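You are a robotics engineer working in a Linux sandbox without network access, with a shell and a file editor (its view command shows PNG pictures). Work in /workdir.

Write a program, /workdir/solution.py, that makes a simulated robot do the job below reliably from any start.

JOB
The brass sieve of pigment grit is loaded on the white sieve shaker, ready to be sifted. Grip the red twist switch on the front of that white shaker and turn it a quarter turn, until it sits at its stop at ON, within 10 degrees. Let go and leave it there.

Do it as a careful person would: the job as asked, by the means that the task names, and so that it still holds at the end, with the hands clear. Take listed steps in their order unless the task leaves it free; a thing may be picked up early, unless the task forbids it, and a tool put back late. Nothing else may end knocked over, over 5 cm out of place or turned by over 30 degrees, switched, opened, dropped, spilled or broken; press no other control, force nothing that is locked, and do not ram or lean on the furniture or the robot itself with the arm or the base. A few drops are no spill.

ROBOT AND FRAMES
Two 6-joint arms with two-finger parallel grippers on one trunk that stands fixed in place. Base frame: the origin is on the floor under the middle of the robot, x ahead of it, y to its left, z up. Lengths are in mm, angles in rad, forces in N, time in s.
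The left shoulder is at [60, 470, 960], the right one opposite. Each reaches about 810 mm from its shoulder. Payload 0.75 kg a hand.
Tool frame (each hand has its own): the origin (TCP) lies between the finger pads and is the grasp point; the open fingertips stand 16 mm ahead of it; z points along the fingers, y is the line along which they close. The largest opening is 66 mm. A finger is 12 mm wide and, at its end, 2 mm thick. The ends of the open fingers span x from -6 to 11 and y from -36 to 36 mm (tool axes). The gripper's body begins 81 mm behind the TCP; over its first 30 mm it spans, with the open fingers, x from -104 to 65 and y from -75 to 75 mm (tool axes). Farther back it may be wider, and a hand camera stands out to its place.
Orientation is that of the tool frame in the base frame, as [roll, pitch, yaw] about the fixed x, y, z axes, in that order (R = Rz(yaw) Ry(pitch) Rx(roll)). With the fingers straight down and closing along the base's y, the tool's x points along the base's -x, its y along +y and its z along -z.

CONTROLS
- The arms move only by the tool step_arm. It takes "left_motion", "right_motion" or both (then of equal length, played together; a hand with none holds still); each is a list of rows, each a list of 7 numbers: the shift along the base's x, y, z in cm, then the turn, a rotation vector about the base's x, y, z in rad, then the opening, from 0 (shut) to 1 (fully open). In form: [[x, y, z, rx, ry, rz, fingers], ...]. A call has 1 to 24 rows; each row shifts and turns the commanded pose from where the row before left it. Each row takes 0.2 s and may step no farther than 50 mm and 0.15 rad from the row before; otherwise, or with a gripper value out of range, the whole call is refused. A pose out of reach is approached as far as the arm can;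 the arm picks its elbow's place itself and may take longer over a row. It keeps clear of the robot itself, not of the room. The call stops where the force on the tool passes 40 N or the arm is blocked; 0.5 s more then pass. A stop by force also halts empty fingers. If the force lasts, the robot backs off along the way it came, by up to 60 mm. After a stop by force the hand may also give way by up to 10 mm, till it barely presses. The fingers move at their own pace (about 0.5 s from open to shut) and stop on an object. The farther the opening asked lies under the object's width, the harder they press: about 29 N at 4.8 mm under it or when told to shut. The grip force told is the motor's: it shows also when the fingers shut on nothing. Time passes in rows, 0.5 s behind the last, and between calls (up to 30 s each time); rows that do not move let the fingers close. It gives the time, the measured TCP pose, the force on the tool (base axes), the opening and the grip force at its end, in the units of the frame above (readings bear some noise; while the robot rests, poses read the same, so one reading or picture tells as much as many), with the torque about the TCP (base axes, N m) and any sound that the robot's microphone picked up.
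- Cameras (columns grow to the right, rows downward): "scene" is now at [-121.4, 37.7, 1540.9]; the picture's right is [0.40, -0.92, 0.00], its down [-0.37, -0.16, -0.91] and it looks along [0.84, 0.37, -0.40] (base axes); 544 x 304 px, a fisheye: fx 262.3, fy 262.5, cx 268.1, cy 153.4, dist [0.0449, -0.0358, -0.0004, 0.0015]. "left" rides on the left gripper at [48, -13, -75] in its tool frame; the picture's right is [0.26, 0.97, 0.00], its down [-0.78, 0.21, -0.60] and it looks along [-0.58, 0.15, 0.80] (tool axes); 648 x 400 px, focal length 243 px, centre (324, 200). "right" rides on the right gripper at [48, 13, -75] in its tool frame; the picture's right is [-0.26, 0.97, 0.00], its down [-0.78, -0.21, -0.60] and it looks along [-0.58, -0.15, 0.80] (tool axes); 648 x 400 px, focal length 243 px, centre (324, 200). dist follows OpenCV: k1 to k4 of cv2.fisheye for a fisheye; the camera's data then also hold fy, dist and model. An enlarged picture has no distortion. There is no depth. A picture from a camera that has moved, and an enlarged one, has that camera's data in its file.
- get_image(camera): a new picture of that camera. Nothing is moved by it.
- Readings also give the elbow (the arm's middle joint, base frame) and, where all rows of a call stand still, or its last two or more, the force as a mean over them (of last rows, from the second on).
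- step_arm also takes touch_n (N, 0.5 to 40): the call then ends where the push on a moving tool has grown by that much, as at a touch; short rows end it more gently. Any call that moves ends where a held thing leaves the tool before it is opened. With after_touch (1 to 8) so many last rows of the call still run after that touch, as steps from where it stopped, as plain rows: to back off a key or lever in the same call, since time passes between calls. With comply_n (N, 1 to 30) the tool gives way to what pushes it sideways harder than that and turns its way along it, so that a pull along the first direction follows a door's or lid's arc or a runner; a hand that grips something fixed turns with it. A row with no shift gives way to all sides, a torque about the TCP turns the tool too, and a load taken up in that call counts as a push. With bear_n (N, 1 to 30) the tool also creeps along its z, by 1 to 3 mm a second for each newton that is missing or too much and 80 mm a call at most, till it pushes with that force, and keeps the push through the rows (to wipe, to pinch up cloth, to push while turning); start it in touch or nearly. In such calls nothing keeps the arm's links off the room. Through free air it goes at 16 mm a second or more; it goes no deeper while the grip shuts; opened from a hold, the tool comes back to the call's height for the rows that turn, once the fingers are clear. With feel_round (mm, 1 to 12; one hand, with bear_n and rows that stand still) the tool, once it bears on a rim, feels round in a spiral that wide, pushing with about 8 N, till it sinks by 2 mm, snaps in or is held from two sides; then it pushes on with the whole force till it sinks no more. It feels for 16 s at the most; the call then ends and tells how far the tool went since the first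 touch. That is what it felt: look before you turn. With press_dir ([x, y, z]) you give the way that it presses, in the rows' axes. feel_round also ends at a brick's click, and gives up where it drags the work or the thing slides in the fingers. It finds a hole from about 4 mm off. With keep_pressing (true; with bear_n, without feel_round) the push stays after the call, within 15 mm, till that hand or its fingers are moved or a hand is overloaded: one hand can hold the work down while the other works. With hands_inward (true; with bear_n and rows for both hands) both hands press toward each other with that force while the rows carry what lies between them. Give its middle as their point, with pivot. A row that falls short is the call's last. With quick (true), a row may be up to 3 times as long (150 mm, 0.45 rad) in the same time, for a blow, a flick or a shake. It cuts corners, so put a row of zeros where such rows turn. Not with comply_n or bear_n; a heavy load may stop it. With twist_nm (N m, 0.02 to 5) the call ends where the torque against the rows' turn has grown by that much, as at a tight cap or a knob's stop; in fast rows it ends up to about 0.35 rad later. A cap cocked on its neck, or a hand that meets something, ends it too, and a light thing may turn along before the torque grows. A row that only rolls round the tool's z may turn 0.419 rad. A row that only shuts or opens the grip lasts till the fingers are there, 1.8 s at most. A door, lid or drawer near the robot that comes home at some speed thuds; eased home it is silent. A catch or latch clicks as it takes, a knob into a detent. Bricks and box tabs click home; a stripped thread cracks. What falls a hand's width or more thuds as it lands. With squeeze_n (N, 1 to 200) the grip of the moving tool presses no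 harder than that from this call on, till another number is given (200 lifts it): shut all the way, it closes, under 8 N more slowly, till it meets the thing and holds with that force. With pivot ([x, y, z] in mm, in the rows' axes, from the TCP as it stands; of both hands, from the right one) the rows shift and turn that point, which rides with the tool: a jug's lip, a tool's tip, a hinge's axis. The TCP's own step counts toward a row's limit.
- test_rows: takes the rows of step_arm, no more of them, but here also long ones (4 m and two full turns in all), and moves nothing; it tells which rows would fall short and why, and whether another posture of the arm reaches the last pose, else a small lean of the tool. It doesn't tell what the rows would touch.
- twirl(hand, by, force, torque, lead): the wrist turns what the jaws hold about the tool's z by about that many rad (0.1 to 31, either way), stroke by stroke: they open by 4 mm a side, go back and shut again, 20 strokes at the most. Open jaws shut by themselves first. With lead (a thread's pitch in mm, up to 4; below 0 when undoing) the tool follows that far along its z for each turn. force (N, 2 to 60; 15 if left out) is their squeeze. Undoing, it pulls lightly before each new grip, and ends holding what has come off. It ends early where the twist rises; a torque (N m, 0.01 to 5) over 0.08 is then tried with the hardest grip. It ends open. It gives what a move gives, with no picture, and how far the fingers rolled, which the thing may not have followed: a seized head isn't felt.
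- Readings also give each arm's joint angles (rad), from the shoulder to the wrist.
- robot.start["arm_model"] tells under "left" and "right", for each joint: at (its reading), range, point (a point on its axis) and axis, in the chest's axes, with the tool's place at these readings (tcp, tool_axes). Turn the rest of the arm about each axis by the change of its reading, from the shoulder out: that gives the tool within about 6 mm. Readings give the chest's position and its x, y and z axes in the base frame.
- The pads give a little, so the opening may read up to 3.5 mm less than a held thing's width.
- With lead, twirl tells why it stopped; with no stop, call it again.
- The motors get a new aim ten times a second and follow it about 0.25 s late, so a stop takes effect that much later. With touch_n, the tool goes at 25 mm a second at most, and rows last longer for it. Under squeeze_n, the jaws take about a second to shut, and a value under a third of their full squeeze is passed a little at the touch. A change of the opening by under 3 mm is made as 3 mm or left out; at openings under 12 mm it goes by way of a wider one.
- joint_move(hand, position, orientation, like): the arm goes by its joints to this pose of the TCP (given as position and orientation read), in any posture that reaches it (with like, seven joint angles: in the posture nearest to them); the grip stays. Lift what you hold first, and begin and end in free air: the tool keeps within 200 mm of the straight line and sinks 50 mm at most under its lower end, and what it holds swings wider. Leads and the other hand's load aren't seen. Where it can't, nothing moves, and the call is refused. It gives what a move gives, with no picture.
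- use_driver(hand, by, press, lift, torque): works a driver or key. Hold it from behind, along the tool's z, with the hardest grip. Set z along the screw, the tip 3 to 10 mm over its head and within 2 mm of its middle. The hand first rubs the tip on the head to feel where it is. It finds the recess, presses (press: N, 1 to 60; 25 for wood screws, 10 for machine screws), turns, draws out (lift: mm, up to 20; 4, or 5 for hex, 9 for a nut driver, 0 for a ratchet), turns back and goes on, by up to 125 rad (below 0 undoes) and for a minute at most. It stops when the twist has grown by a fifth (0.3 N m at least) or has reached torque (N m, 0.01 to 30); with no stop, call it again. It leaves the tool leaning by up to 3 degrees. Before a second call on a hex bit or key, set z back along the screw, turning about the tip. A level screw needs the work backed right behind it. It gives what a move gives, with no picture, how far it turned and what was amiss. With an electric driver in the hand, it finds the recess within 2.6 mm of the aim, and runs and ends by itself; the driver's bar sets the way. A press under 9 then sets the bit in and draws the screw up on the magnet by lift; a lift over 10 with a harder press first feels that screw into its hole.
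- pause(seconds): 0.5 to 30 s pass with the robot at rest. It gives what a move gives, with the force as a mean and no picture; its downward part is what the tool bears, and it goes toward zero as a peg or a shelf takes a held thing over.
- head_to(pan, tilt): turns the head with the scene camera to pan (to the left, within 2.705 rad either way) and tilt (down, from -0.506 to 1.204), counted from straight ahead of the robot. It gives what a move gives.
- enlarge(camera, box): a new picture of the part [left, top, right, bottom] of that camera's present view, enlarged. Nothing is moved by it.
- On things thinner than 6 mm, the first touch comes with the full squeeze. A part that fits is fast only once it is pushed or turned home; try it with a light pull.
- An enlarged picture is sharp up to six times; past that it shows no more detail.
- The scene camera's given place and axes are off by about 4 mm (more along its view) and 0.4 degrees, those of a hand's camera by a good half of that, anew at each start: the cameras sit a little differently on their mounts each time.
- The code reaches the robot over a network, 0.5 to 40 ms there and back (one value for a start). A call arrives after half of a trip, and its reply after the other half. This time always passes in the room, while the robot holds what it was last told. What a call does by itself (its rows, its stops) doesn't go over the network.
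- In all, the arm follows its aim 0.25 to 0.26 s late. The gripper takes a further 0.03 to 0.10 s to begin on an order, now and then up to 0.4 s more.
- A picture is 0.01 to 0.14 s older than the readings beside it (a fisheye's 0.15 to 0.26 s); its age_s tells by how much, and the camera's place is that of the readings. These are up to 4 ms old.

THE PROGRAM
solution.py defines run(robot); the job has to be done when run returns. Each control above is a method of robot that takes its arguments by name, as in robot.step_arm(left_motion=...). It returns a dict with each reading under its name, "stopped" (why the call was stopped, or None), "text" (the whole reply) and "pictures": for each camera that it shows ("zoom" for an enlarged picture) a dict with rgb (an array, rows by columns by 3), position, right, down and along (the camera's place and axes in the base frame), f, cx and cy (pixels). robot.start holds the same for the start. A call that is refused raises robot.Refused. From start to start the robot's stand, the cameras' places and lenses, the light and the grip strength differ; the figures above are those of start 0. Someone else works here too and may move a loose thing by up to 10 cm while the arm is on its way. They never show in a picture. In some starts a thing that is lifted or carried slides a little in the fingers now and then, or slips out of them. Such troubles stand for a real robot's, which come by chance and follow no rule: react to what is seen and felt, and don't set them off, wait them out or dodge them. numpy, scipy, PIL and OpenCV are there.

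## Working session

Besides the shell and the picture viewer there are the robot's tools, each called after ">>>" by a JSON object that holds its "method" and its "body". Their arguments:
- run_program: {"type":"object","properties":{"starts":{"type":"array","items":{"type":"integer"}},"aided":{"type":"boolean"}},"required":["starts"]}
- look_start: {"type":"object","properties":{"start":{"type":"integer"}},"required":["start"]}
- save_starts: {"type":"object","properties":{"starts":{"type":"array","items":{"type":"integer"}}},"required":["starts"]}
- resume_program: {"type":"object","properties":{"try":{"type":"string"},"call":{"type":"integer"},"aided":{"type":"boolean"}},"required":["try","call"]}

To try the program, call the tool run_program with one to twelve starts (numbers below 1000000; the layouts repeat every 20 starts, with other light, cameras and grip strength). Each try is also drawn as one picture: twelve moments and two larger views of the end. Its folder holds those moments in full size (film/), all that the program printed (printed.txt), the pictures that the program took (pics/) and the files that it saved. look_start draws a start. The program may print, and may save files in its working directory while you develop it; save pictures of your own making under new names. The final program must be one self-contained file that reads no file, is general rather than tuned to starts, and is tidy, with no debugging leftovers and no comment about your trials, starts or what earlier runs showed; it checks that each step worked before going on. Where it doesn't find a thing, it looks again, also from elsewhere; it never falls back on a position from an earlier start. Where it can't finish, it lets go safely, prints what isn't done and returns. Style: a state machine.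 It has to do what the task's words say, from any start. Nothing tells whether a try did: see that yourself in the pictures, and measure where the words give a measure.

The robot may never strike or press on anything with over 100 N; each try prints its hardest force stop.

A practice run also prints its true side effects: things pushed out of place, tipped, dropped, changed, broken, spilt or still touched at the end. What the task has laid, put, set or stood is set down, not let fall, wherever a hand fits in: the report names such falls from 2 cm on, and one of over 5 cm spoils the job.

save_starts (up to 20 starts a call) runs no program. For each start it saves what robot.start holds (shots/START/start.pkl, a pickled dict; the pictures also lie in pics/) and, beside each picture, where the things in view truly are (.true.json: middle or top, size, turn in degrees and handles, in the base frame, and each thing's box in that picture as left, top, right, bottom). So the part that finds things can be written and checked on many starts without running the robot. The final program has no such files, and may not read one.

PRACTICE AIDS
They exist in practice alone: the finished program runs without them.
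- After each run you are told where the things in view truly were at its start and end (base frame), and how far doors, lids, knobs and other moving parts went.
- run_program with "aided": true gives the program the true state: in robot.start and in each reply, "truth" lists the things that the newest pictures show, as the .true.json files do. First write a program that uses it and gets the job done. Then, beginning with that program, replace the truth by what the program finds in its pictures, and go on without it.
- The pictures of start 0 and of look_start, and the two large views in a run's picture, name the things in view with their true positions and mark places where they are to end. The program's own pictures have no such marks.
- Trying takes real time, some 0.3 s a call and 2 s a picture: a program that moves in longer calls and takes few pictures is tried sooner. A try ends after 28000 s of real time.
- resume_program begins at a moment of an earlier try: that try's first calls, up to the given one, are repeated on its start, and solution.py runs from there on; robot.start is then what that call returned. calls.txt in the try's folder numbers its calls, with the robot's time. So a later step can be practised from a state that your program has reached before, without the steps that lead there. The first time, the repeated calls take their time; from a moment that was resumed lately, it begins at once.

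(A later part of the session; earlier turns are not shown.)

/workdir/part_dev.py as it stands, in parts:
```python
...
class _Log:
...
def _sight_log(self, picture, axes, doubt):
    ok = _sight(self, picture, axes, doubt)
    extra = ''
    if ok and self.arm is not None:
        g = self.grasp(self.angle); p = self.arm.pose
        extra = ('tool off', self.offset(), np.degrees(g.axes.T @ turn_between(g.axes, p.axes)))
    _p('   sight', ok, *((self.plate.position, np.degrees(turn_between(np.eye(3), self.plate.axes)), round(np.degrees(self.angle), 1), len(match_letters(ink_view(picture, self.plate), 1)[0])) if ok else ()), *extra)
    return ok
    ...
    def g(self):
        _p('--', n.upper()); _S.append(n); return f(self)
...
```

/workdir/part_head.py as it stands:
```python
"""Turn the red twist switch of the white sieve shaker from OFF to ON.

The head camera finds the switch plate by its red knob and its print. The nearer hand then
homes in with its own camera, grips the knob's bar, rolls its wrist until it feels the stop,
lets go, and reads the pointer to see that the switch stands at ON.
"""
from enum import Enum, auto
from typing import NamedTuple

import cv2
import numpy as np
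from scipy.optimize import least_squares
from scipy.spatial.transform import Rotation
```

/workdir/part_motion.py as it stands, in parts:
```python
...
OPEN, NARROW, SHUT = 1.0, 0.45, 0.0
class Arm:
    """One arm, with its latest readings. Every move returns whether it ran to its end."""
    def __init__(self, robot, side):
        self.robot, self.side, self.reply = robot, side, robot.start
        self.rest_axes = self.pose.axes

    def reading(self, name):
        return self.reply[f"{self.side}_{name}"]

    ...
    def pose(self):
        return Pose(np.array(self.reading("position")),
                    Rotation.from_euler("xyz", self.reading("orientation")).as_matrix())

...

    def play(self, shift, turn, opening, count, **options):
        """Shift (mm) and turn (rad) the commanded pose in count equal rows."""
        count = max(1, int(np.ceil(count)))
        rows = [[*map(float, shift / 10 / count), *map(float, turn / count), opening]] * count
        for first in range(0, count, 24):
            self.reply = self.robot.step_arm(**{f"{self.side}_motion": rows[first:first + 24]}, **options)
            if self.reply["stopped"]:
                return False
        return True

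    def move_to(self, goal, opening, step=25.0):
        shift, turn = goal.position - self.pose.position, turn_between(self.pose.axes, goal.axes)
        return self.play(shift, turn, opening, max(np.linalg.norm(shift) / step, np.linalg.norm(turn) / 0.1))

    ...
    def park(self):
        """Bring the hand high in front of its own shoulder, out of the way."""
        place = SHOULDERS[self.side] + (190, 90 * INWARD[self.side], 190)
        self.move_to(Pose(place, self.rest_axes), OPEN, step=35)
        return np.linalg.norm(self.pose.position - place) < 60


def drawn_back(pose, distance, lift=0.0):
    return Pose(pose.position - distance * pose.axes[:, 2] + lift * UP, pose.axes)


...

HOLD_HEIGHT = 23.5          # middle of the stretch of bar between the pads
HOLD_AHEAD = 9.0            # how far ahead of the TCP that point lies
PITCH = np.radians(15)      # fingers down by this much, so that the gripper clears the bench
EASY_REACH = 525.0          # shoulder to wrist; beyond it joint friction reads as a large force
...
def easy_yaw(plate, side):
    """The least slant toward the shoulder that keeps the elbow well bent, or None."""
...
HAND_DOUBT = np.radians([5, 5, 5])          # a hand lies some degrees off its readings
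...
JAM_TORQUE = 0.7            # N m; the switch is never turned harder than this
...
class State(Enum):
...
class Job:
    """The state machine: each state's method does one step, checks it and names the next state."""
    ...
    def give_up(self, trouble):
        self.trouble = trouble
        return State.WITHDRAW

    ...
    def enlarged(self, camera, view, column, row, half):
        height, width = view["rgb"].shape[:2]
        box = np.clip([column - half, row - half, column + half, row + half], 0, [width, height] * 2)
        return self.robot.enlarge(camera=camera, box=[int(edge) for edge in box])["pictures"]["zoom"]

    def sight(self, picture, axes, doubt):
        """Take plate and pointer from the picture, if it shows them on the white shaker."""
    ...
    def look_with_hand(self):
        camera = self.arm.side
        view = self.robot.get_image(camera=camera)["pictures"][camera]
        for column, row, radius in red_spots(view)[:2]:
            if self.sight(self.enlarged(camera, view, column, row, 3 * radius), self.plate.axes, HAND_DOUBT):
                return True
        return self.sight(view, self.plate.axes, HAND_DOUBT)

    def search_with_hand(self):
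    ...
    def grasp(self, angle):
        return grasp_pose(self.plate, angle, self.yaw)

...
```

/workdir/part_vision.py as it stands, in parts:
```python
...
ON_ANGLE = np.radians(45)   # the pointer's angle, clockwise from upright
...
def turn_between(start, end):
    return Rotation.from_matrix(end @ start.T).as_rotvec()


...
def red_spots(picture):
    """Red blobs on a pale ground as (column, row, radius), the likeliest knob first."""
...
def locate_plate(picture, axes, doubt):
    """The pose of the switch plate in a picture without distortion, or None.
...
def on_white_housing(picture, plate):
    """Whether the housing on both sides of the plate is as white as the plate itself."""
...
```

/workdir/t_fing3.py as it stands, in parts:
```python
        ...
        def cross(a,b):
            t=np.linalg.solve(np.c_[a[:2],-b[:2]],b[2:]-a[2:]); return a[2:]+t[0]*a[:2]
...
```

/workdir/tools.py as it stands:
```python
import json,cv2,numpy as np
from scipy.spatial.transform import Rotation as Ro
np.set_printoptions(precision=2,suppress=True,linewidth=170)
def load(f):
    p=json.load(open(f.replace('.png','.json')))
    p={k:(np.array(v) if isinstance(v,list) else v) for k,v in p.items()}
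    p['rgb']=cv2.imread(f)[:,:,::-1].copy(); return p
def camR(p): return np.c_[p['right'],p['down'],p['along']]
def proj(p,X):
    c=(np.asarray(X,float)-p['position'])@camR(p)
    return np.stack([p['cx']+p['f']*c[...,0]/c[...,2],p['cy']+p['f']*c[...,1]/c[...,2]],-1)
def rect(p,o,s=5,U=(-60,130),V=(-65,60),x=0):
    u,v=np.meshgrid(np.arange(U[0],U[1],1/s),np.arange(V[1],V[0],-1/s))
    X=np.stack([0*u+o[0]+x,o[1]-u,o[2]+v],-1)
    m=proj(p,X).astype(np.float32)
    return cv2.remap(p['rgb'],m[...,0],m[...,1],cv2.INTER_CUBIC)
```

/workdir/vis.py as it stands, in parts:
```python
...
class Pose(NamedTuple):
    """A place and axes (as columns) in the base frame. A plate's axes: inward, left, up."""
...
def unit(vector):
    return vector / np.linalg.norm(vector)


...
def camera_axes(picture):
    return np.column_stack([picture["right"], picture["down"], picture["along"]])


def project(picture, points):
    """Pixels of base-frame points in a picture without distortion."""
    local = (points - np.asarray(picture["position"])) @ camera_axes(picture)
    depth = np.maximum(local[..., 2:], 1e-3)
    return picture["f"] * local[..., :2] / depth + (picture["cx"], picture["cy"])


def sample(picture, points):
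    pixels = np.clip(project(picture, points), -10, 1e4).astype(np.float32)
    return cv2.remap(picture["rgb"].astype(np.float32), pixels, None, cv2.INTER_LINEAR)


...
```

View /workdir/m.png

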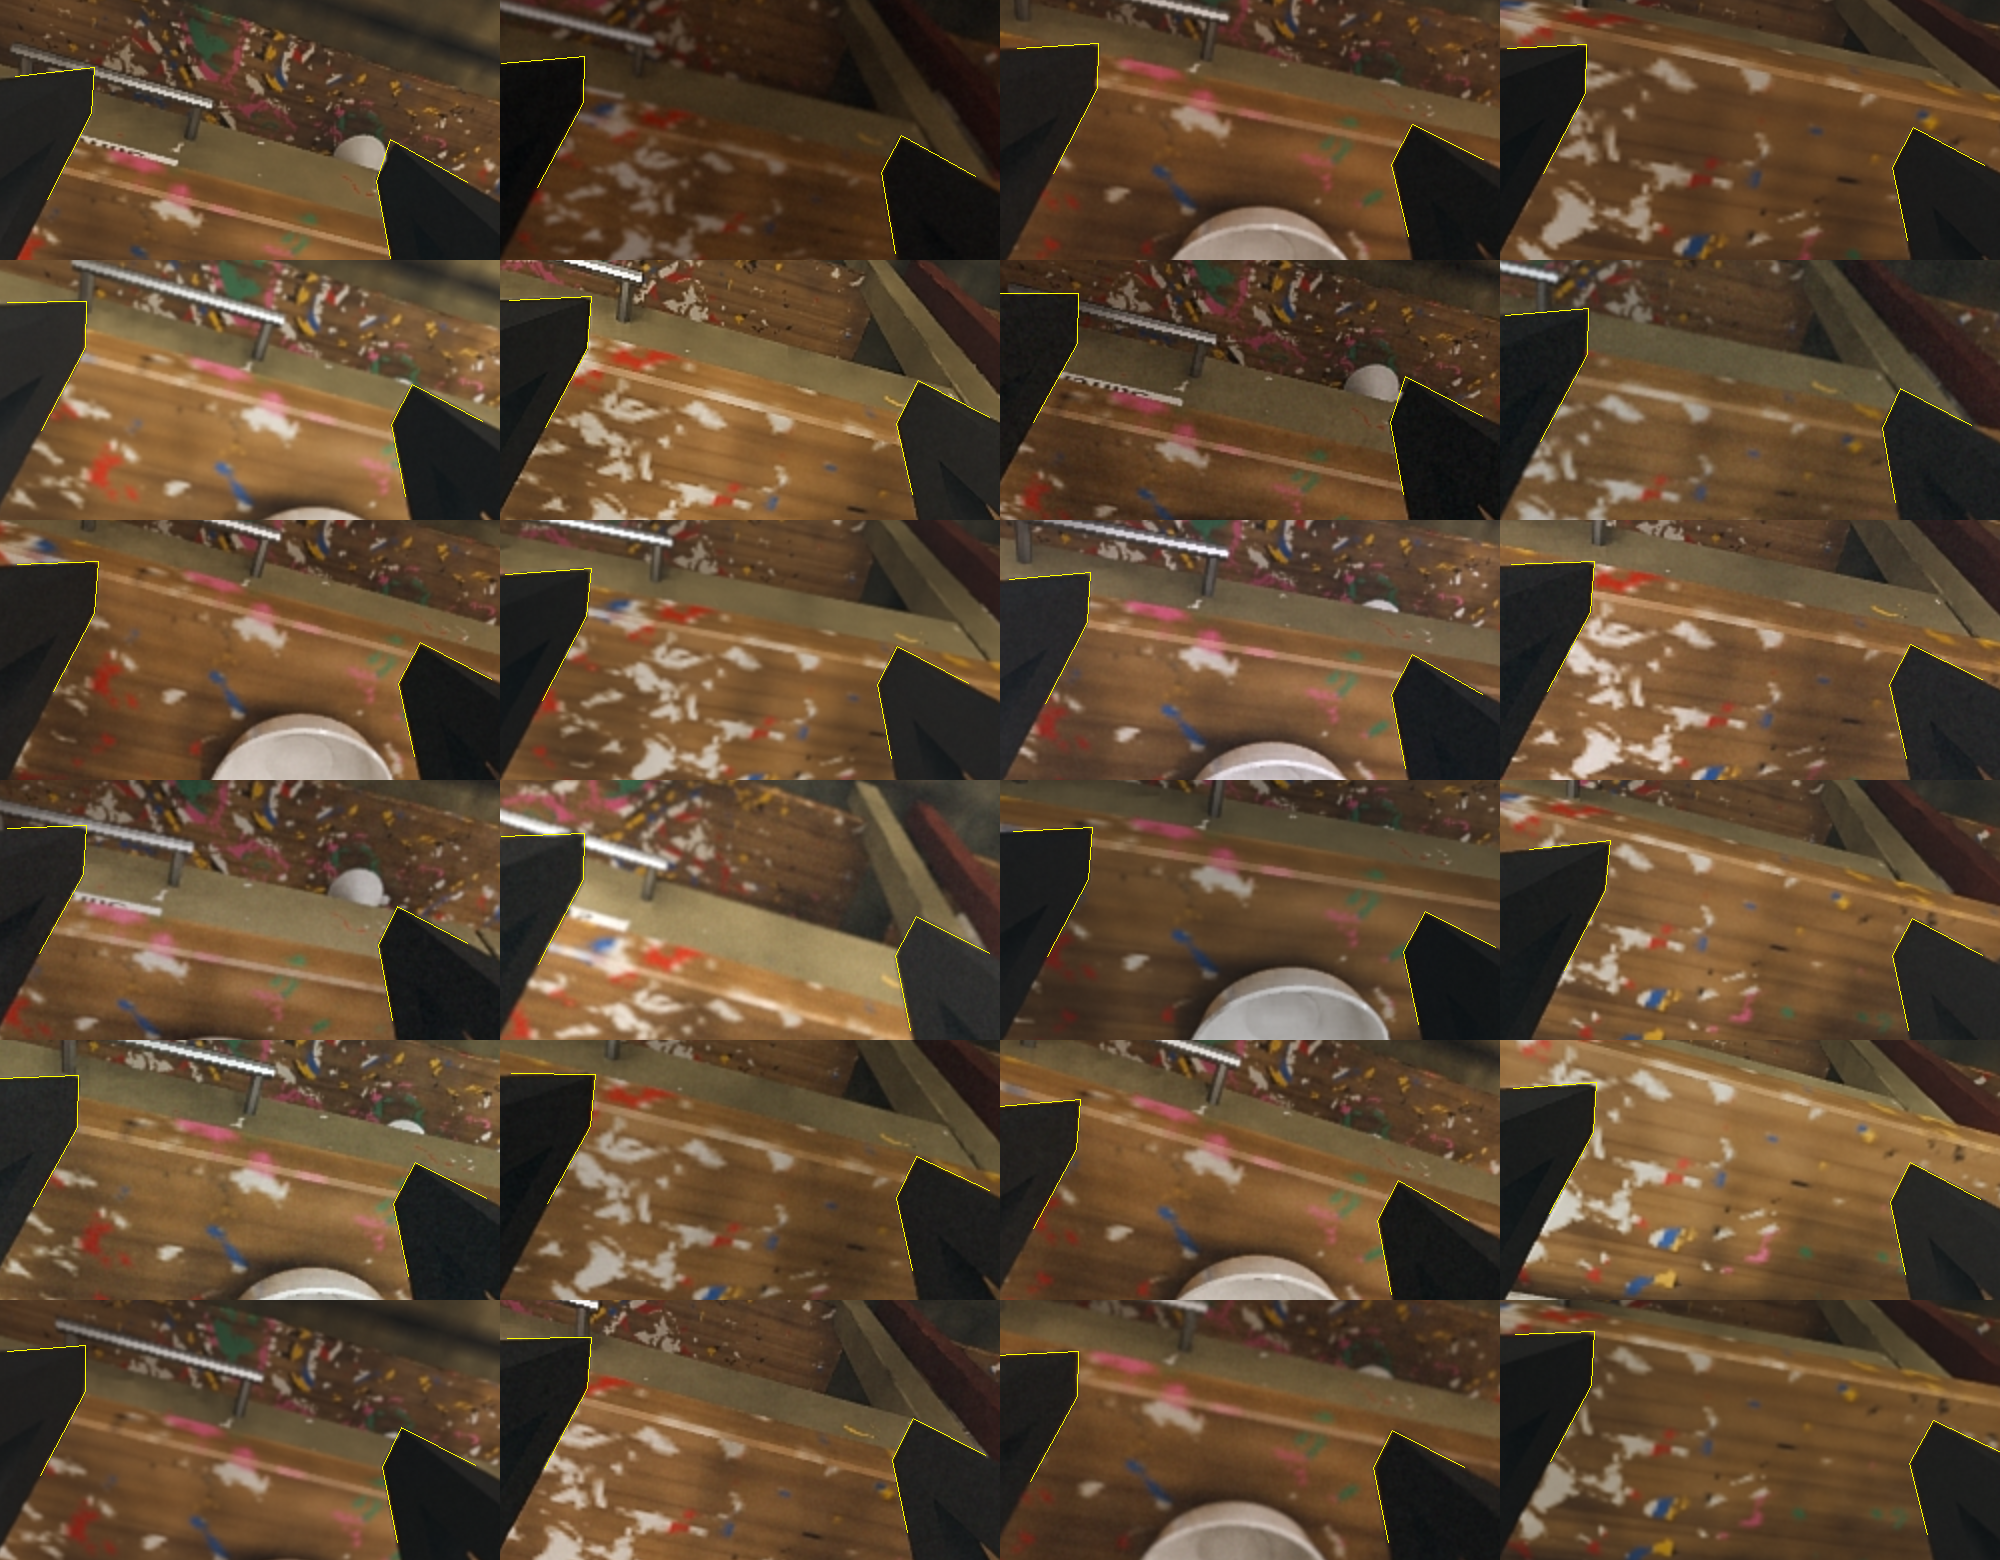

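```bash
cd /workdir; cat > t_fing4.py <<'EOF'
import pickle
from tools import *
from vis import *
out=pickle.load(open('fing2d.pkl','rb'))
near=np.mean([o[2] for o in out],0); far=np.mean([o[3] for o in out],0)
cam=dict(position=np.array([47.6,-12.6,-75.1]),right=np.array([.256,.967,0]),down=np.array([-.776,.206,-.597]),along=np.array([-.577,.153,.802]),f=242.8,cx=323.5,cy=199.5)
for i in (1,2):
    o=least_squares(lambda X:np.r_[project(cam,X*(1,-1,1))-near[i],project(cam,X)-far[i]],[0,33,16]); print(i,o.x,o.fun)
    o=least_squares(lambda X:np.r_[project(cam,np.array([X[0],-33,X[1]]))-near[i],project(cam,np.array([X[0],33,X[1]]))-far[i]],[0,16]); print('  y=33',o.x,o.fun)
def off(p,a,b): e=unit(b-a); return (p-a)@(e[1],-e[0])
for i,j in ((0,1),(3,2)):
  for z in (5,0,-5):
    def r(X):
        X=np.r_[X,z]; return [off(project(cam,X*(1,-1,1)),near[j],near[i]),off(project(cam,X),far[j],far[i])]
    o=least_squares(r,[-10 if i==0 else 12,35]); X=np.r_[o.x,z]; print(i,X,project(cam,X*(1,-1,1)),project(cam,X))
EOF
python t_fing4.py
```

```text
1 [ 8.3  33.79 17.99] [-0.08  0.34  0.09 -0.38]
  y=33 [ 9.17 15.96] [ 0.8   0.53  0.59 -0.28]
2 [-1.67 33.34 17.02] [-0.11  0.46  0.12 -0.5 ]
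  y=33 [-1.2  16.14] [ 0.26  0.54  0.32 -0.46]
0 [10.33 41.68  5.  ] [211.02 125.17] [434.37 179.59]
0 [11.44 43.54  0.  ] [198.93 125.89] [445.41 185.39]
0 [12.56 45.4  -5.  ] [185.18 126.71] [457.58 191.8 ]
3 [-6.42 34.74  5.  ] [230.52 171.89] [399.07 208.61]
3 [-8.17 35.22  0.  ] [224.82 182.54] [401.32 219.7 ]
3 [-9.93 35.7  -5.  ] [218.7  193.94] [403.71 231.46]
```

```bash
cd /workdir; cp part_vision.py part_vision_v1.py; cp part_motion.py part_motion_v1.py; cat >> part_vision.py <<'EOF'


# The outline of an open finger's end as its hand's camera sees it, in the tool frame.
FINGER_OUTLINE = np.array([(11.4, 43.5, 0.0), (8.3, 33.8, 18.0), (-1.7, 33.3, 17.0), (-8.2, 35.2, 0.0)])


def mount_error(picture, tool):
    """How far a hand's camera is from its given place (tool axes), going by the open fingers.

    None if their dark outline doesn't stand out.
    """
    points, outward = [], []
    for outline in (FINGER_OUTLINE, FINGER_OUTLINE * (1, -1, 1)):
        corners = tool.position + outline @ tool.axes.T
        for start, end in zip(corners, corners[1:]):
            normal = unit(np.cross(start - picture["position"], end - start))
            points.extend(np.linspace(start, end, 14)[1:-1])
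            outward.extend([normal * np.sign(normal @ (start - corners.mean(axis=0)))] * 12)
    points, outward = np.array(points), np.array(outward)

    def beside(errors, distance):
        return [sample(picture, points + side * distance * outward - errors[:, None])[..., 0] for side in (1, -1)]

    def contrast(errors):
        outside, inside = beside(errors, 1.0)
        return np.minimum((outside - inside) / (outside + inside + 10), 0.3).mean(axis=1)

    grid = (np.indices((15,) * 3).reshape(3, -1).T - 7) * (1, 1, 1.6) @ camera_axes(picture).T
    error = grid[contrast(grid).argmax()]
    errors = error + grid / 5
    error = errors[np.subtract(*beside(errors, 0.5)).mean(axis=1).argmax()]
    return tool.axes.T @ error if contrast(error[None])[0] > 0.24 else None
EOF
cat part_head.py part_vision.py > vis.py; cat > t_fing5.py <<'EOF'
import pickle,glob,time
from tools import *
from vis import *
Rc=np.array([[-0.256,0.967,0],[-0.776,-0.205,-0.597],[-0.577,-0.153,0.802]]).T
U,_,Vt=np.linalg.svd(Rc); Rc=U@Vt
for s in (4,7,3,10,6,19):
    st=pickle.load(open(f'shots/{s}/start.pkl','rb'))
    p=st['pictures']['right']; R=Rotation.from_euler('xyz',st['right_orientation']).as_matrix()
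    t=time.time(); e=mount_error(p,Pose(p['position']-R@[47.6,12.6,-75.1],R)); print(s,'start',e,time.time()-t)
    for f in sorted(glob.glob(f'runs/009_start{s}/pics/*_right.png'))[:9]:
        p=load(f); Rt=camR(p)@Rc.T
        print('   ',f[-13:],mount_error(p,Pose(p['position']-Rt@[47.6,12.6,-75.1],Rt)))
E=[]
for s in range(20):
    st=pickle.load(open(f'shots/{s}/start.pkl','rb'))
    for h,m in(('left',-1),('right',1)):
        p=st['pictures'][h]; R=Rotation.from_euler('xyz',st[h+'_orientation']).as_matrix()
        e=mount_error(p,Pose(p['position']-R@[47.6,12.6*m,-75.1],R)); E.append(e)
print(sum(e is None for e in E)); E=np.array([e for e in E if e is not None]); print(E.mean(0),E.std(0),E.min(0),E.max(0))
EOF
python t_fing5.py
```

```text
4 start [ 1.59 -0.82 -3.8 ] 0.16421055793762207
    000_right.png [ 1.59 -0.82 -3.8 ]
    016_right.png [ 1.59 -0.82 -3.8 ]
    019_right.png [ 1.59 -0.82 -3.8 ]
    022_right.png [ 1.59 -0.82 -3.8 ]
    026_right.png [ 1.56 -0.83 -3.42]
    036_right.png [ 1.59 -0.82 -3.8 ]
    040_right.png [ 1.75 -0.78 -3.68]
    043_right.png [ 1.75 -0.78 -3.68]
    046_right.png [ 1.75 -0.78 -3.68]
7 start [ 2.9   3.25 -2.88] 0.1520376205444336
    000_right.png [ 3.06  3.29 -2.76]
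    007_right.png [ 2.87  3.24 -2.5 ]
    010_right.png [ 2.82  3.44 -2.5 ]
    013_right.png [ 2.85  3.44 -2.88]
    017_right.png [ 2.87  3.24 -2.5 ]
    028_right.png [ 2.85  3.44 -2.88]
    032_right.png [ 2.82  3.44 -2.5 ]
    035_right.png [ 2.87  3.24 -2.5 ]
    039_right.png [ 2.87  3.24 -2.5 ]
3 start [ 1.05 -0.76 -1.78] 0.13442754745483398
    000_right.png [ 1.05 -0.76 -1.78]
    007_right.png [ 1.   -0.56 -1.78]
    010_right.png [ 1.   -0.56 -1.78]
    013_right.png [ 0.97 -0.57 -1.4 ]
    017_right.png [ 1.   -0.56 -1.78]
    027_right.png [ 1.05 -0.76 -1.78]
    031_right.png [ 1.02 -0.76 -1.4 ]
    034_right.png [ 1.02 -0.76 -1.4 ]
    037_right.png [ 1.05 -0.76 -1.78]
10 start [-2.47 -0.04  0.21] 0.1473102569580078
    000_right.png [-2.32  0.01  0.33]
    007_right.png [-2.32  0.01  0.33]
    010_right.png [-2.32  0.01  0.33]
    013_right.png [-2.32  0.01  0.33]
    017_right.png [-2.32  0.01  0.33]
    029_right.png [-2.1   0.06 -0.3 ]
6 start [-0.8   0.2   4.65] 0.14563870429992676
    000_right.png [-0.95  0.16  4.53]
    007_right.png [-0.98  0.15  4.91]
    010_right.png [-0.98  0.15  4.91]
    013_right.png [-0.95  0.16  4.53]
    017_right.png [-0.98  0.15  4.91]
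    027_right.png [-0.77  0.21  4.28]
19 start [ 0.35  2.78 -0.41] 0.15961551666259766
    000_right.png [ 0.3   2.98 -0.41]
    016_right.png [ 0.46  3.02 -0.29]
    019_right.png [ 0.3   2.98 -0.41]
    022_right.png [ 0.3   2.98 -0.41]
    026_right.png [ 0.27  2.97 -0.04]
    036_right.png [ 0.52  3.03 -1.04]
0
[-0.17  0.41  0.17] [2.23 1.39 2.46] [-5.03 -2.61 -4.88] [5.42 3.25 5.63]
```

```bash
cd /workdir; python - <<'EOF'
s=open('part_motion.py').read()
s=s.replace('''HOLD_HEIGHT = 23.5          # middle of the stretch of bar between the pads
HOLD_AHEAD = 9.0            # how far ahead of the TCP that point lies
''','''# The fingertips stop well above the knob's disc: rubbing it as they open would turn it back.
HOLD_HEIGHT = 24.5          # middle of the stretch of bar between the pads
HOLD_AHEAD = 12.0           # how far ahead of the TCP that point lies
''')
s=s.replace('''        self.rest_axes = self.pose.axes

''','''        self.rest_axes = self.pose.axes
        self.mount_error = np.zeros(3)

''')
s=s.replace('''    def play(self, shift''','''    def look(self):
        """A picture of the hand's camera, which also shows how that camera sits on its mount."""
        view = self.robot.get_image(camera=self.side)["pictures"][self.side]
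        error = mount_error(view, self.pose)
        if error is not None:
            self.mount_error = error
        return view

    def corrected(self, picture):
        return {**picture, "position": picture["position"] + self.pose.axes @ self.mount_error}

    def play(self, shift''')
s=s.replace('''        camera = self.arm.side
        view = self.robot.get_image(camera=camera)["pictures"][camera]
        for column, row, radius in red_spots(view)[:2]:
            if self.sight(self.enlarged(camera, view, column, row, 3 * radius), self.plate.axes, HAND_DOUBT):
                return True
        return self.sight(view, self.plate.axes, HAND_DOUBT)
''','''        view = self.arm.look()
        for column, row, radius in red_spots(view)[:2]:
            picture = self.enlarged(self.arm.side, view, column, row, 3 * radius)
            if self.sight(self.arm.corrected(picture), self.plate.axes, HAND_DOUBT):
                return True
        return self.sight(self.arm.corrected(view), self.plate.axes, HAND_DOUBT)
''')
open('part_motion.py','w').write(s)
s=open('part_dev.py').read()
s=s.replace("np.degrees(g.axes.T @ turn_between(g.axes, p.axes)))","np.degrees(g.axes.T @ turn_between(g.axes, p.axes)), 'mount', self.arm.mount_error)")
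open('part_dev.py','w').write(s)
EOF
cat part_head.py part_vision.py part_motion.py part_dev.py > solution.py
cat > rel.sh <<'EOF'
for d in runs/$1_start*; do echo "=== $d $(grep -o 'mount.*' $d/log.txt | tail -1)"; grep -v sight $d/log.txt | awk '/-- GRIP/{p=1} /-- CHECK/{p=0} p' | sed 's/ q \[.*, \([-0-9.]*\)\] gap/ q7 \1 gap/' | cut -c1-200; done
EOF
```

```text
(no output)
```

>>> {"method": "run_program", "body": {"starts": [4,7,3,6,10,19,11,12], "aided": true}}

```text
start 4: the program ran to its end; ended at 40 s after 35 calls; force stops 0; side effects: none; picture: runs/012_start4/film.png
truly, at the start (base frame, mm): sieve shaker power switch middle [528.0, -50.0, 966.0], turned to 0.0 degrees (shut 0.0, open 90.0); weighing dish middle [450.0, 130.0, 923.0], turned 90.0 degrees; kitchen scale middle [530.0, 330.0, 909.0], turned -90.0 degrees; pigment sieve middle [690.0, -150.0, 1077.0], turned 90.0 degrees; sieve shaker deck middle [690.0, -150.0, 1035.0], slid to 0.0 (shut -12.0, open 12.0)
truly, at the end (base frame, mm): sieve shaker power switch middle [528.0, -50.0, 966.0], turned to 90.0 degrees (shut 0.0, open 90.0); weighing dish middle [450.0, 130.0, 923.0], turned 90.0 degrees; pigment sieve middle [690.0, -153.0, 1077.0], turned 90.0 degrees; sieve shaker deck middle [690.0, -153.0, 1035.0], slid to 3.0 (shut -12.0, open 12.0); kitchen scale middle [530.0, 330.0, 909.0], turned -90.0 degrees; stirrers drawer middle [604.0, 3.0, 763.0], slid to 0.0 (shut 0.0, open 371.0); glue size jar middle [450.0, 650.0, 960.0], turned 90.0 degrees
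truly, parts that move: sieve shaker power switch turns from 0 (shut) to 90 (open) degrees: 0 at the start, 0 to 90 on the way, 90 at the end; sieve shaker deck slides from -12 (shut) to 12 (open) mm: 0 at the start, -2.9 to 3 on the way, 3 at the end; stirrers drawer slides from 0 (shut) to 371 (open) mm: 0 at the start, 0 to 0 on the way, 0 at the end
Done: the switch stands 0 degrees from its stop at ON.
find uncover find stage check aim grip turn release check withdraw

start 7: the program ran to its end; ended at 33 s after 27 calls; force stops 0; side effects: none; picture: runs/012_start7/film.png
truly, at the start (base frame, mm): sieve shaker power switch middle [528.0, -50.0, 966.0], turned to 0.0 degrees (shut 0.0, open 90.0); weighing dish middle [450.0, 130.0, 923.0], turned 90.0 degrees; kitchen scale middle [530.0, 330.0, 909.0], turned -90.0 degrees; pigment sieve middle [690.0, -150.0, 1077.0], turned 90.0 degrees; sieve shaker deck middle [690.0, -150.0, 1035.0], slid to 0.0 (shut -12.0, open 12.0); stirrers drawer middle [604.0, 3.0, 763.0], slid to 0.0 (shut 0.0, open 371.0)
truly, at the end (base frame, mm): sieve shaker power switch middle [528.0, -50.0, 966.0], turned to 90.0 degrees (shut 0.0, open 90.0); weighing dish middle [450.0, 130.0, 923.0], turned 90.0 degrees; pigment sieve middle [690.0, -153.0, 1077.0], turned 90.0 degrees; sieve shaker deck middle [690.0, -153.0, 1035.0], slid to 2.8 (shut -12.0, open 12.0); kitchen scale middle [530.0, 330.0, 909.0], turned -90.0 degrees; stirrers drawer middle [604.0, 3.0, 763.0], slid to 0.0 (shut 0.0, open 371.0); glue size jar middle [450.0, 650.0, 960.0], turned 90.0 degrees
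truly, parts that move: sieve shaker power switch turns from 0 (shut) to 90 (open) degrees: 0 at the start, 0 to 90 on the way, 90 at the end; sieve shaker deck slides from -12 (shut) to 12 (open) mm: 0 at the start, -2.9 to 2.8 on the way, 2.8 at the end; stirrers drawer slides from 0 (shut) to 371 (open) mm: 0 at the start, 0 to 0 on the way, 0 at the end
Done: the switch stands 0 degrees from its stop at ON.
find stage check aim grip turn release check withdraw

start 3: the program ran to its end; ended at 32 s after 27 calls; force stops 0; side effects: none; picture: runs/012_start3/film.png
truly, at the start (base frame, mm): sieve shaker power switch middle [578.0, -50.0, 966.0], turned to 0.0 degrees (shut 0.0, open 90.0); weighing dish middle [500.0, 130.0, 923.0], turned 90.0 degrees; kitchen scale tare button middle [494.0, 275.0, 919.0], slid to -0.0 (shut 0.0, open 2.0); kitchen scale middle [580.0, 330.0, 909.0], turned -90.0 degrees; pigment sieve middle [740.0, -150.0, 1077.0], turned 90.0 degrees; sieve shaker deck middle [740.0, -150.0, 1035.0], slid to 0.0 (shut -12.0, open 12.0)
truly, at the end (base frame, mm): sieve shaker power switch middle [578.0, -50.0, 966.0], turned to 90.0 degrees (shut 0.0, open 90.0); weighing dish middle [500.0, 130.0, 923.0], turned 90.0 degrees; pigment sieve middle [740.0, -147.0, 1077.0], turned 90.0 degrees; sieve shaker deck middle [740.0, -148.0, 1035.0], slid to -2.5 (shut -12.0, open 12.0); kitchen scale tare button middle [494.0, 275.0, 919.0], slid to -0.0 (shut 0.0, open 2.0); stirrers drawer middle [654.0, 3.0, 763.0], slid to 0.0 (shut 0.0, open 371.0); kitchen scale middle [580.0, 330.0, 909.0], turned -90.0 degrees; glue size jar middle [500.0, 650.0, 960.0], turned 90.0 degrees
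truly, parts that move: sieve shaker power switch turns from 0 (shut) to 90 (open) degrees: 0 at the start, 0 to 90 on the way, 90 at the end; kitchen scale tare button slides from 0 (shut) to 2 (open) mm: -0 at the start, -0 to -0 on the way, -0 at the end; sieve shaker deck slides from -12 (shut) to 12 (open) mm: 0 at the start, -2.9 to 3 on the way, -2.5 at the end; stirrers drawer slides from 0 (shut) to 371 (open) mm: 0 at the start, 0 to 0 on the way, 0 at the end
Done: the switch stands 0 degrees from its stop at ON.
find stage check aim grip turn release check withdraw

start 6: the program ran to its end; ended at 33 s after 27 calls; force stops 0; side effects: none; picture: runs/012_start6/film.png
truly, at the start (base frame, mm): sieve shaker power switch middle [578.0, -50.0, 966.0], turned to 0.0 degrees (shut 0.0, open 90.0); weighing dish middle [500.0, 130.0, 923.0], turned 90.0 degrees; kitchen scale tare button middle [494.0, 275.0, 919.0], slid to -0.0 (shut 0.0, open 2.0); kitchen scale middle [580.0, 330.0, 909.0], turned -90.0 degrees
truly, at the end (base frame, mm): sieve shaker power switch middle [578.0, -50.0, 966.0], turned to 90.0 degrees (shut 0.0, open 90.0); weighing dish middle [500.0, 130.0, 923.0], turned 90.0 degrees; pigment sieve middle [740.0, -147.0, 1077.0], turned 90.0 degrees; sieve shaker deck middle [740.0, -147.0, 1035.0], slid to -2.8 (shut -12.0, open 12.0); kitchen scale tare button middle [494.0, 275.0, 919.0], slid to -0.0 (shut 0.0, open 2.0); stirrers drawer middle [654.0, 4.0, 763.0], slid to 0.0 (shut 0.0, open 371.0); kitchen scale middle [580.0, 330.0, 909.0], turned -90.0 degrees; glue size jar middle [500.0, 650.0, 960.0], turned 90.0 degrees
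truly, parts that move: sieve shaker power switch turns from 0 (shut) to 90 (open) degrees: 0 at the start, 0 to 90 on the way, 90 at the end; kitchen scale tare button slides from 0 (shut) to 2 (open) mm: -0 at the start, -0 to -0 on the way, -0 at the end; sieve shaker deck slides from -12 (shut) to 12 (open) mm: 0 at the start, -2.8 to 3 on the way, -2.8 at the end; stirrers drawer slides from 0 (shut) to 371 (open) mm: 0 at the start, 0 to 0 on the way, 0 at the end
Done: the switch stands 0 degrees from its stop at ON.
find stage check aim grip turn release check withdraw

start 10: the program ran to its end; ended at 33 s after 27 calls; force stops 0; side effects: none; picture: runs/012_start10/film.png
truly, at the start (base frame, mm): sieve shaker power switch middle [528.0, 0.0, 966.0], turned to 0.0 degrees (shut 0.0, open 90.0); weighing dish middle [450.0, 180.0, 923.0], turned 90.0 degrees; kitchen scale middle [530.0, 380.0, 909.0], turned -90.0 degrees; pigment sieve middle [690.0, -100.0, 1077.0], turned 90.0 degrees; sieve shaker deck middle [690.0, -100.0, 1035.0], slid to 0.0 (shut -12.0, open 12.0)
truly, at the end (base frame, mm): sieve shaker power switch middle [528.0, 0.0, 966.0], turned to 90.0 degrees (shut 0.0, open 90.0); weighing dish middle [450.0, 180.0, 923.0], turned 90.0 degrees; pigment sieve middle [690.0, -98.0, 1077.0], turned 90.0 degrees; sieve shaker deck middle [690.0, -98.0, 1035.0], slid to -2.3 (shut -12.0, open 12.0); kitchen scale middle [530.0, 380.0, 909.0], turned -90.0 degrees; stirrers drawer middle [604.0, 53.0, 763.0], slid to 0.0 (shut 0.0, open 371.0); glue size jar middle [450.0, 700.0, 960.0], turned 90.0 degrees
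truly, parts that move: sieve shaker power switch turns from 0 (shut) to 90 (open) degrees: 0 at the start, 0 to 90 on the way, 90 at the end; sieve shaker deck slides from -12 (shut) to 12 (open) mm: 0 at the start, -2.5 to 2.8 on the way, -2.3 at the end; stirrers drawer slides from 0 (shut) to 371 (open) mm: 0 at the start, 0 to 0 on the way, 0 at the end
Done: the switch stands 0 degrees from its stop at ON.
find stage check aim grip turn release check withdraw

start 19: the program ran to its end; ended at 40 s after 35 calls; force stops 0; side effects: none; picture: runs/012_start19/film.png
truly, at the start (base frame, mm): sieve shaker power switch middle [528.0, 0.0, 966.0], turned to 0.0 degrees (shut 0.0, open 90.0); weighing dish middle [450.0, 180.0, 923.0], turned 90.0 degrees; pigment sieve middle [690.0, -100.0, 1077.0], turned 90.0 degrees; sieve shaker deck middle [690.0, -100.0, 1035.0], slid to 0.0 (shut -12.0, open 12.0); kitchen scale middle [530.0, 380.0, 909.0], turned -90.0 degrees
truly, at the end (base frame, mm): sieve shaker power switch middle [528.0, 0.0, 966.0], turned to 90.0 degrees (shut 0.0, open 90.0); weighing dish middle [450.0, 180.0, 923.0], turned 90.0 degrees; pigment sieve middle [690.0, -97.0, 1077.0], turned 90.0 degrees; sieve shaker deck middle [690.0, -97.0, 1035.0], slid to -2.9 (shut -12.0, open 12.0); kitchen scale middle [530.0, 380.0, 909.0], turned -90.0 degrees; stirrers drawer middle [604.0, 53.0, 763.0], slid to 0.0 (shut 0.0, open 371.0); glue size jar middle [450.0, 700.0, 960.0], turned 90.0 degrees
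truly, parts that move: sieve shaker power switch turns from 0 (shut) to 90 (open) degrees: 0 at the start, 0 to 90 on the way, 90 at the end; sieve shaker deck slides from -12 (shut) to 12 (open) mm: 0 at the start, -3 to 2.8 on the way, -2.9 at the end; stirrers drawer slides from 0 (shut) to 371 (open) mm: 0 at the start, 0 to 0 on the way, 0 at the end
Done: the switch stands 0 degrees from its stop at ON.
find uncover find stage check aim grip turn release check withdraw

start 11: the program ran to its end; ended at 33 s after 28 calls; force stops 0; side effects: none; picture: runs/012_start11/film.png
truly, at the start (base frame, mm): sieve shaker power switch middle [528.0, -50.0, 966.0], turned to 0.0 degrees (shut 0.0, open 90.0); weighing dish middle [450.0, 130.0, 923.0], turned 90.0 degrees; kitchen scale middle [530.0, 330.0, 909.0], turned -90.0 degrees; pigment sieve middle [690.0, -150.0, 1077.0], turned 90.0 degrees; sieve shaker deck middle [690.0, -150.0, 1035.0], slid to 0.0 (shut -12.0, open 12.0)
truly, at the end (base frame, mm): sieve shaker power switch middle [528.0, -50.0, 966.0], turned to 90.0 degrees (shut 0.0, open 90.0); weighing dish middle [450.0, 130.0, 923.0], turned 90.0 degrees; pigment sieve middle [690.0, -147.0, 1077.0], turned 90.0 degrees; sieve shaker deck middle [690.0, -147.0, 1035.0], slid to -3.0 (shut -12.0, open 12.0); kitchen scale middle [530.0, 330.0, 909.0], turned -90.0 degrees; stirrers drawer middle [604.0, 4.0, 763.0], slid to 0.0 (shut 0.0, open 371.0); glue size jar middle [450.0, 650.0, 960.0], turned 90.0 degrees
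truly, parts that move: sieve shaker power switch turns from 0 (shut) to 90 (open) degrees: 0 at the start, 0 to 90 on the way, 90 at the end; sieve shaker deck slides from -12 (shut) to 12 (open) mm: 0 at the start, -3 to 3 on the way, -3 at the end; stirrers drawer slides from 0 (shut) to 371 (open) mm: 0 at the start, 0 to 0 on the way, 0 at the end
Done: the switch stands 0 degrees from its stop at ON.
find stage check aim grip turn release check withdraw

start 12: the program ran to its end; ended at 33 s after 27 calls; force stops 0; side effects: none; picture: runs/012_start12/film.png
truly, at the start (base frame, mm): sieve shaker power switch middle [528.0, 0.0, 966.0], turned to 0.0 degrees (shut 0.0, open 90.0); weighing dish middle [450.0, 180.0, 923.0], turned 90.0 degrees; kitchen scale middle [530.0, 380.0, 909.0], turned -90.0 degrees; pigment sieve middle [690.0, -100.0, 1077.0], turned 90.0 degrees; sieve shaker deck middle [690.0, -100.0, 1035.0], slid to 0.0 (shut -12.0, open 12.0)
truly, at the end (base frame, mm): sieve shaker power switch middle [528.0, 0.0, 966.0], turned to 90.0 degrees (shut 0.0, open 90.0); weighing dish middle [450.0, 180.0, 923.0], turned 90.0 degrees; pigment sieve middle [690.0, -101.0, 1077.0], turned 90.0 degrees; sieve shaker deck middle [690.0, -101.0, 1035.0], slid to 1.0 (shut -12.0, open 12.0); kitchen scale middle [530.0, 380.0, 909.0], turned -90.0 degrees; stirrers drawer middle [604.0, 53.0, 763.0], slid to 0.0 (shut 0.0, open 371.0); glue size jar middle [450.0, 700.0, 960.0], turned 90.0 degrees
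truly, parts that move: sieve shaker power switch turns from 0 (shut) to 90 (open) degrees: 0 at the start, 0 to 90 on the way, 90 at the end; sieve shaker deck slides from -12 (shut) to 12 (open) mm: 0 at the start, -3 to 2.8 on the way, 1 at the end; stirrers drawer slides from 0 (shut) to 371 (open) mm: 0 at the start, 0 to 0 on the way, 0 at the end
Done: the switch stands 0 degrees from its stop at ON.
find stage check aim grip turn release check withdraw
```

```bash
cd /workdir; bash rel.sh 012
```

```text
=== runs/012_start10 mount [-1.9 -0.9  0.1]
-- GRIP
17.3 r P [486.0, 0.9, 974.1] F [-10.4, -17.9, 1.5] tw -0.13 q7 1.12 gap 30.0 0.0 [0.0]  
   offset [  1.3   0.6 -16.7]
18.6 r P [503.0, 1.9, 972.4] F [-11.6, -18.8, 2.3] tw 0.01 q7 1.08 gap 30.0 0.0 [0.0]  
   offset [-0.3 -1.5  0.3]
19.8 r P [502.9, 3.0, 971.6] F [-9.8, -15.8, 2.6] tw 0.02 q7 1.08 gap 14.1 22.9 [0.2]  
-- TURN
24.5 r P [504.4, 1.8, 971.7] F [-11.4, -22.6, 2.7] tw 0.33 q7 2.62 gap 13.7 22.5 [90.0] click 
25.2 r P [504.4, 1.8, 971.5] F [-8.2, -14.9, 3.1] tw 0.60 q7 2.66 gap 13.7 23.3 [90.0]  
-- RELEASE
27.0 r P [504.4, 1.9, 971.6] F [-2.4, -5.7, 0.1] tw 0.10 q7 2.66 gap 66.1 0.1 [90.0]  
29.1 r P [444.1, 3.8, 989.5] F [11.1, 20.7, -5.0] tw 0.03 q7 2.7 gap 66.1 0.0 [90.0]  
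=== runs/012_start11 mount [-4.2  1.2  4.4]
-- GRIP
17.1 r P [476.7, -37.3, 974.4] F [-9.1, -14.8, 1.8] tw -0.11 q7 1.31 gap 30.0 0.1 [0.0]  
   offset [  1.3  -0.4 -16.3]
18.4 r P [493.3, -34.7, 971.8] F [-9.4, -14.9, 1.3] tw -0.09 q7 1.3 gap 30.0 0.0 [0.0]  
   offset [-1.1 -0.1  0.6]
19.6 r P [493.9, -34.9, 972.7] F [-12.4, -17.2, 2.2] tw -0.01 q7 1.29 gap 13.5 33.2 [-0.0]  
-- TURN
24.1 r P [496.1, -38.1, 973.1] F [-14.3, -24.9, 4.0] tw 0.46 q7 2.83 gap 14.1 32.8 [90.0] click 
24.9 r P [496.1, -38.0, 972.9] F [-11.9, -21.6, 4.4] tw 0.64 q7 2.86 gap 14.2 33.0 [90.0]  
25.6 r P [496.0, -37.9, 972.6] F [-9.6, -14.8, 4.7] tw 0.82 q7 2.91 gap 14.8 33.6 [90.0]  
-- RELEASE
27.0 r P [495.2, -35.5, 970.7] F [-7.6, -14.6, 2.2] tw -0.04 q7 2.96 gap 65.7 0.0 [90.0]  
29.1 r P [433.8, -32.2, 992.8] F [8.5, 16.1, -5.2] tw 0.06 q7 2.95 gap 65.7 0.1 [90.0]  
=== runs/012_start12 mount [-0.6 -3.5  3.3]
-- GRIP
17.9 r P [485.2, -8.1, 962.8] F [-10.8, -16.9, 2.6] tw -0.10 q7 1.13 gap 30.0 0.1 [0.0]  
   offset [  0.6   1.7 -16.5]
19.2 r P [501.1, -7.7, 959.4] F [-11.6, -18.1, 1.5] tw 0.00 q7 1.13 gap 30.0 0.0 [0.0]  
   offset [-0.3  0.1 -0.3]
20.4 r P [502.0, -8.1, 960.8] F [-13.5, -16.9, 4.6] tw 0.13 q7 1.13 gap 13.6 29.0 [0.1]  
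-- TURN
24.9 r P [503.2, -7.3, 960.9] F [-11.7, -17.5, 3.1] tw 0.22 q7 2.69 gap 13.3 28.8 [88.6] click 
25.6 r P [503.2, -7.2, 960.9] F [-9.0, -15.7, 4.8] tw 0.65 q7 2.71 gap 13.3 29.0 [90.0]  
-- RELEASE
27.0 r P [503.3, -6.7, 960.3] F [-6.4, -8.9, 1.0] tw 0.09 q7 2.75 gap 65.6 0.0 [90.0]  
29.1 r P [445.3, -6.4, 981.8] F [9.5, 19.6, -4.8] tw 0.00 q7 2.75 gap 65.6 0.0 [90.0]  
=== runs/012_start19 mount [ 0.2  1.1 -0. ]
-- GRIP
24.9 r P [504.0, -28.4, 969.0] F [-12.1, -17.5, 1.4] tw -0.07 q7 1.14 gap 30.0 0.1 [0.0]  
   offset [  0.1  -0.4 -16. ]
26.2 r P [519.3, -27.9, 963.9] F [-12.3, -17.7, 1.9] tw -0.09 q7 1.12 gap 30.0 0.0 [0.0]  
   offset [-0.   0.5  0.1]
27.3 r P [519.5, -27.4, 963.8] F [-10.9, -15.0, 1.5] tw 0.05 q7 1.12 gap 13.8 33.5 [0.1]  
-- TURN
31.9 r P [518.5, -23.9, 963.3] F [-9.8, -13.8, 2.1] tw 0.18 q7 2.67 gap 12.9 33.2 [88.7] click 
32.6 r P [518.5, -23.9, 963.3] F [-8.9, -11.5, 3.9] tw 0.54 q7 2.69 gap 13.0 32.9 [90.0]  
-- RELEASE
34.0 r P [520.0, -25.5, 963.2] F [-4.5, -8.1, 3.1] tw -0.04 q7 2.74 gap 66.0 0.1 [90.0]  
36.1 r P [462.9, -20.9, 985.2] F [10.8, 19.9, -4.4] tw 0.01 q7 2.73 gap 66.0 0.0 [90.0]  
=== runs/012_start3 mount [ 0.8 -1.9 -1.4]
-- GRIP
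17.5 r P [527.3, -41.4, 966.7] F [-12.3, -15.2, 1.6] tw -0.10 q7 1.17 gap 30.0 0.1 [0.0]  
   offset [  0.1   0.6 -16.1]
18.8 r P [542.5, -40.1, 961.9] F [-12.6, -16.0, 3.0] tw -0.08 q7 1.16 gap 30.0 0.1 [0.0]  
   offset [-0.1  1.2 -0.1]
19.9 r P [544.3, -41.7, 963.9] F [-14.8, -14.4, 4.7] tw 0.14 q7 1.16 gap 13.5 28.7 [0.2]  
-- TURN
24.5 r P [545.7, -42.0, 964.2] F [-10.9, -17.8, 3.7] tw 0.34 q7 2.7 gap 14.1 28.7 [90.0] click 
25.2 r P [545.6, -41.9, 964.1] F [-8.3, -12.0, 3.6] tw 0.65 q7 2.73 gap 14.1 28.7 [90.0]  
-- RELEASE
26.4 r P [545.7, -41.6, 962.6] F [-8.0, -11.9, 2.4] tw 0.10 q7 2.78 gap 66.0 0.1 [90.0]  
28.5 r P [486.1, -39.0, 983.4] F [11.3, 17.0, -5.2] tw 0.08 q7 2.78 gap 66.0 0.0 [90.0]  
=== runs/012_start4 mount [ 2.9 -1.7 -4.2]
-- GRIP
24.9 r P [491.7, -52.3, 973.7] F [-9.0, -13.9, 2.1] tw -0.07 q7 1.28 gap 30.0 0.0 [0.0]  
   offset [  0.7   0.1 -15.4]
26.3 r P [507.1, -52.8, 971.0] F [-9.4, -13.5, 2.2] tw -0.03 q7 1.26 gap 30.0 0.0 [0.0]  
   offset [ 0.1 -1.2  0.2]
27.4 r P [507.5, -51.7, 970.3] F [-10.9, -15.9, 2.2] tw 0.05 q7 1.26 gap 13.6 24.7 [0.2]  
-- TURN
31.9 r P [508.3, -51.2, 970.4] F [-9.4, -16.8, 2.4] tw 0.23 q7 2.8 gap 14.0 24.6 [89.6] click 
32.6 r P [508.3, -51.1, 970.4] F [-7.1, -14.7, 2.3] tw 0.63 q7 2.83 gap 14.0 25.0 [90.0]  
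-- RELEASE
34.0 r P [508.2, -51.2, 969.6] F [-3.9, -6.1, 1.9] tw -0.02 q7 2.87 gap 66.0 0.0 [90.0]  
36.1 r P [449.7, -47.6, 990.4] F [8.6, 16.3, -5.1] tw 0.05 q7 2.85 gap 66.0 0.0 [90.0]  
=== runs/012_start6 mount [-0.9 -0.2  5.3]
-- GRIP
17.9 r P [547.6, -56.3, 978.3] F [-12.3, -14.5, 2.1] tw -0.02 q7 1.09 gap 30.0 0.1 [0.0]  
   offset [ -0.8  -0.2 -16.1]
19.5 r P [563.4, -57.1, 972.6] F [-11.6, -14.1, 2.3] tw -0.06 q7 1.07 gap 30.0 0.0 [0.0]  
   offset [0.5 1.1 0.6]
20.6 r P [563.5, -56.9, 972.4] F [-13.6, -15.9, 1.4] tw 0.08 q7 1.07 gap 13.6 30.8 [0.1]  
-- TURN
25.1 r P [563.3, -55.4, 972.2] F [-15.2, -17.8, 1.8] tw 0.23 q7 2.6 gap 13.6 30.6 [88.8] click 
25.9 r P [563.3, -55.4, 972.2] F [-9.2, -10.0, 4.3] tw 0.64 q7 2.63 gap 13.6 31.1 [90.0]  
-- RELEASE
27.2 r P [563.9, -56.4, 972.2] F [-3.5, -3.2, 2.8] tw -0.08 q7 2.68 gap 66.0 0.1 [90.0]  
29.3 r P [505.1, -50.7, 990.5] F [10.9, 17.4, -5.2] tw 0.06 q7 2.69 gap 66.0 0.1 [90.0]  
=== runs/012_start7 mount [ 3.9  2.5 -1.5]
-- GRIP
17.5 r P [479.8, -35.0, 978.8] F [-9.0, -14.1, 2.3] tw -0.09 q7 1.24 gap 29.9 0.1 [0.0]  
   offset [  0.6  -0.1 -16.1]
18.9 r P [495.5, -32.2, 975.3] F [-9.9, -14.9, 2.3] tw -0.15 q7 1.24 gap 29.9 0.1 [0.0]  
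   offset [-1.   1.1  0.1]
20.0 r P [496.6, -32.9, 976.4] F [-10.0, -12.2, 3.5] tw 0.07 q7 1.24 gap 13.6 28.3 [0.2]  
-- TURN
24.6 r P [498.7, -36.3, 976.6] F [-11.5, -15.8, 4.6] tw 0.47 q7 2.78 gap 13.9 28.1 [90.0] click 
25.3 r P [498.6, -36.3, 976.5] F [-12.6, -20.2, 3.2] tw 0.75 q7 2.81 gap 14.2 27.9 [90.0]  
-- RELEASE
26.6 r P [498.8, -34.1, 975.9] F [-7.0, -15.7, 1.9] tw 0.04 q7 2.85 gap 66.1 0.1 [90.0]  
28.8 r P [437.8, -30.5, 995.6] F [8.5, 15.5, -4.5] tw 0.02 q7 2.83 gap 66.1 0.0 [90.0]  
```

```bash
cd /workdir; cat > fault.py <<'EOF'


# ---- faults for testing the recovery paths
_run2 = run
def run(robot):
    import zlib
    kind = FAULTS[round(robot.start["right_position"][0], 1)]
    print("fault:", kind)
    if kind == "short":
        roll = Arm.roll; n = [0]
        def r2(self, angle, **o):
            n[0] += 1
            if n[0] == 1:
                roll(self, angle * 0.55, **o); return False
            return roll(self, angle, **o)
        Arm.roll = r2
    if kind == "miss":
        g = Job.grip; n = [0]
        def g2(self):
            n[0] += 1
            if n[0] == 1:
                self.plate = Pose(self.plate.position - (20, 0, 0), self.plate.axes)
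            return g(self)
        Job.grip = g2
    if kind == "blind":
        l = Job.look_with_hand; n = [0]
        def l2(self):
            n[0] += 1
            return False if 3 <= n[0] <= 6 else l(self)
        Job.look_with_hand = l2
    if kind == "nohead":
        Job.sight = (lambda f: lambda self, p, a, d: False if np.linalg.norm(np.array(p["position"])[2] - 1540) < 150 and (print('head', (lambda q: None if q is None else (q.position, on_white_housing(p, q)))(locate_plate(p, a, d))) or True) else f(self, p, a, d))(Job.sight)
    if kind == "left":
        src_stage = Job.stage
        def s2(self):
            side, other = "left", "right"
            self.yaw = easy_yaw(self.plate, side)
            print('yaw', self.yaw)
            if not self.arms[other].park():
                return self.give_up("blocked")
            self.arm = self.arms[side]
            if not self.arm.move_to(drawn_back(self.grasp(self.angle), 105, lift=25), OPEN):
                return State.UNCOVER
            return State.CHECK
        Job.stage = s2
    if kind == "twist":
        global JAM_TORQUE, ON_ANGLE
        t = Job.turn
        def t2(self):
            goal = self.grasp(ON_ANGLE + 0.25).axes
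            self.arm.roll(turn_between(self.arm.pose.axes, goal) @ goal[:, 2], twist_nm=0.5)
            return State.RELEASE
        Job.turn = t2
    _run2(robot)
EOF
python - <<'EOF'
import pickle
m={0:'short',1:'miss',2:'blind',5:'nohead',10:'left',8:'twist',9:'twist'}
F={round(pickle.load(open(f'/workdir/shots/{s}/start.pkl','rb'))['right_position'][0],1):k for s,k in m.items()}
print(F); open('/workdir/fault_tab.py','w').write('\nFAULTS = %r\n'%{float(k):v for k,v in F.items()})
EOF
cat part_head.py part_vision.py part_motion.py part_dev.py fault_tab.py fault.py > solution.py
```

```text
{263.2: 'short', 315.8: 'miss', 270.3: 'blind', 271.4: 'nohead', 264.0: 'left', 272.3: 'twist', 306.2: 'twist'}
```

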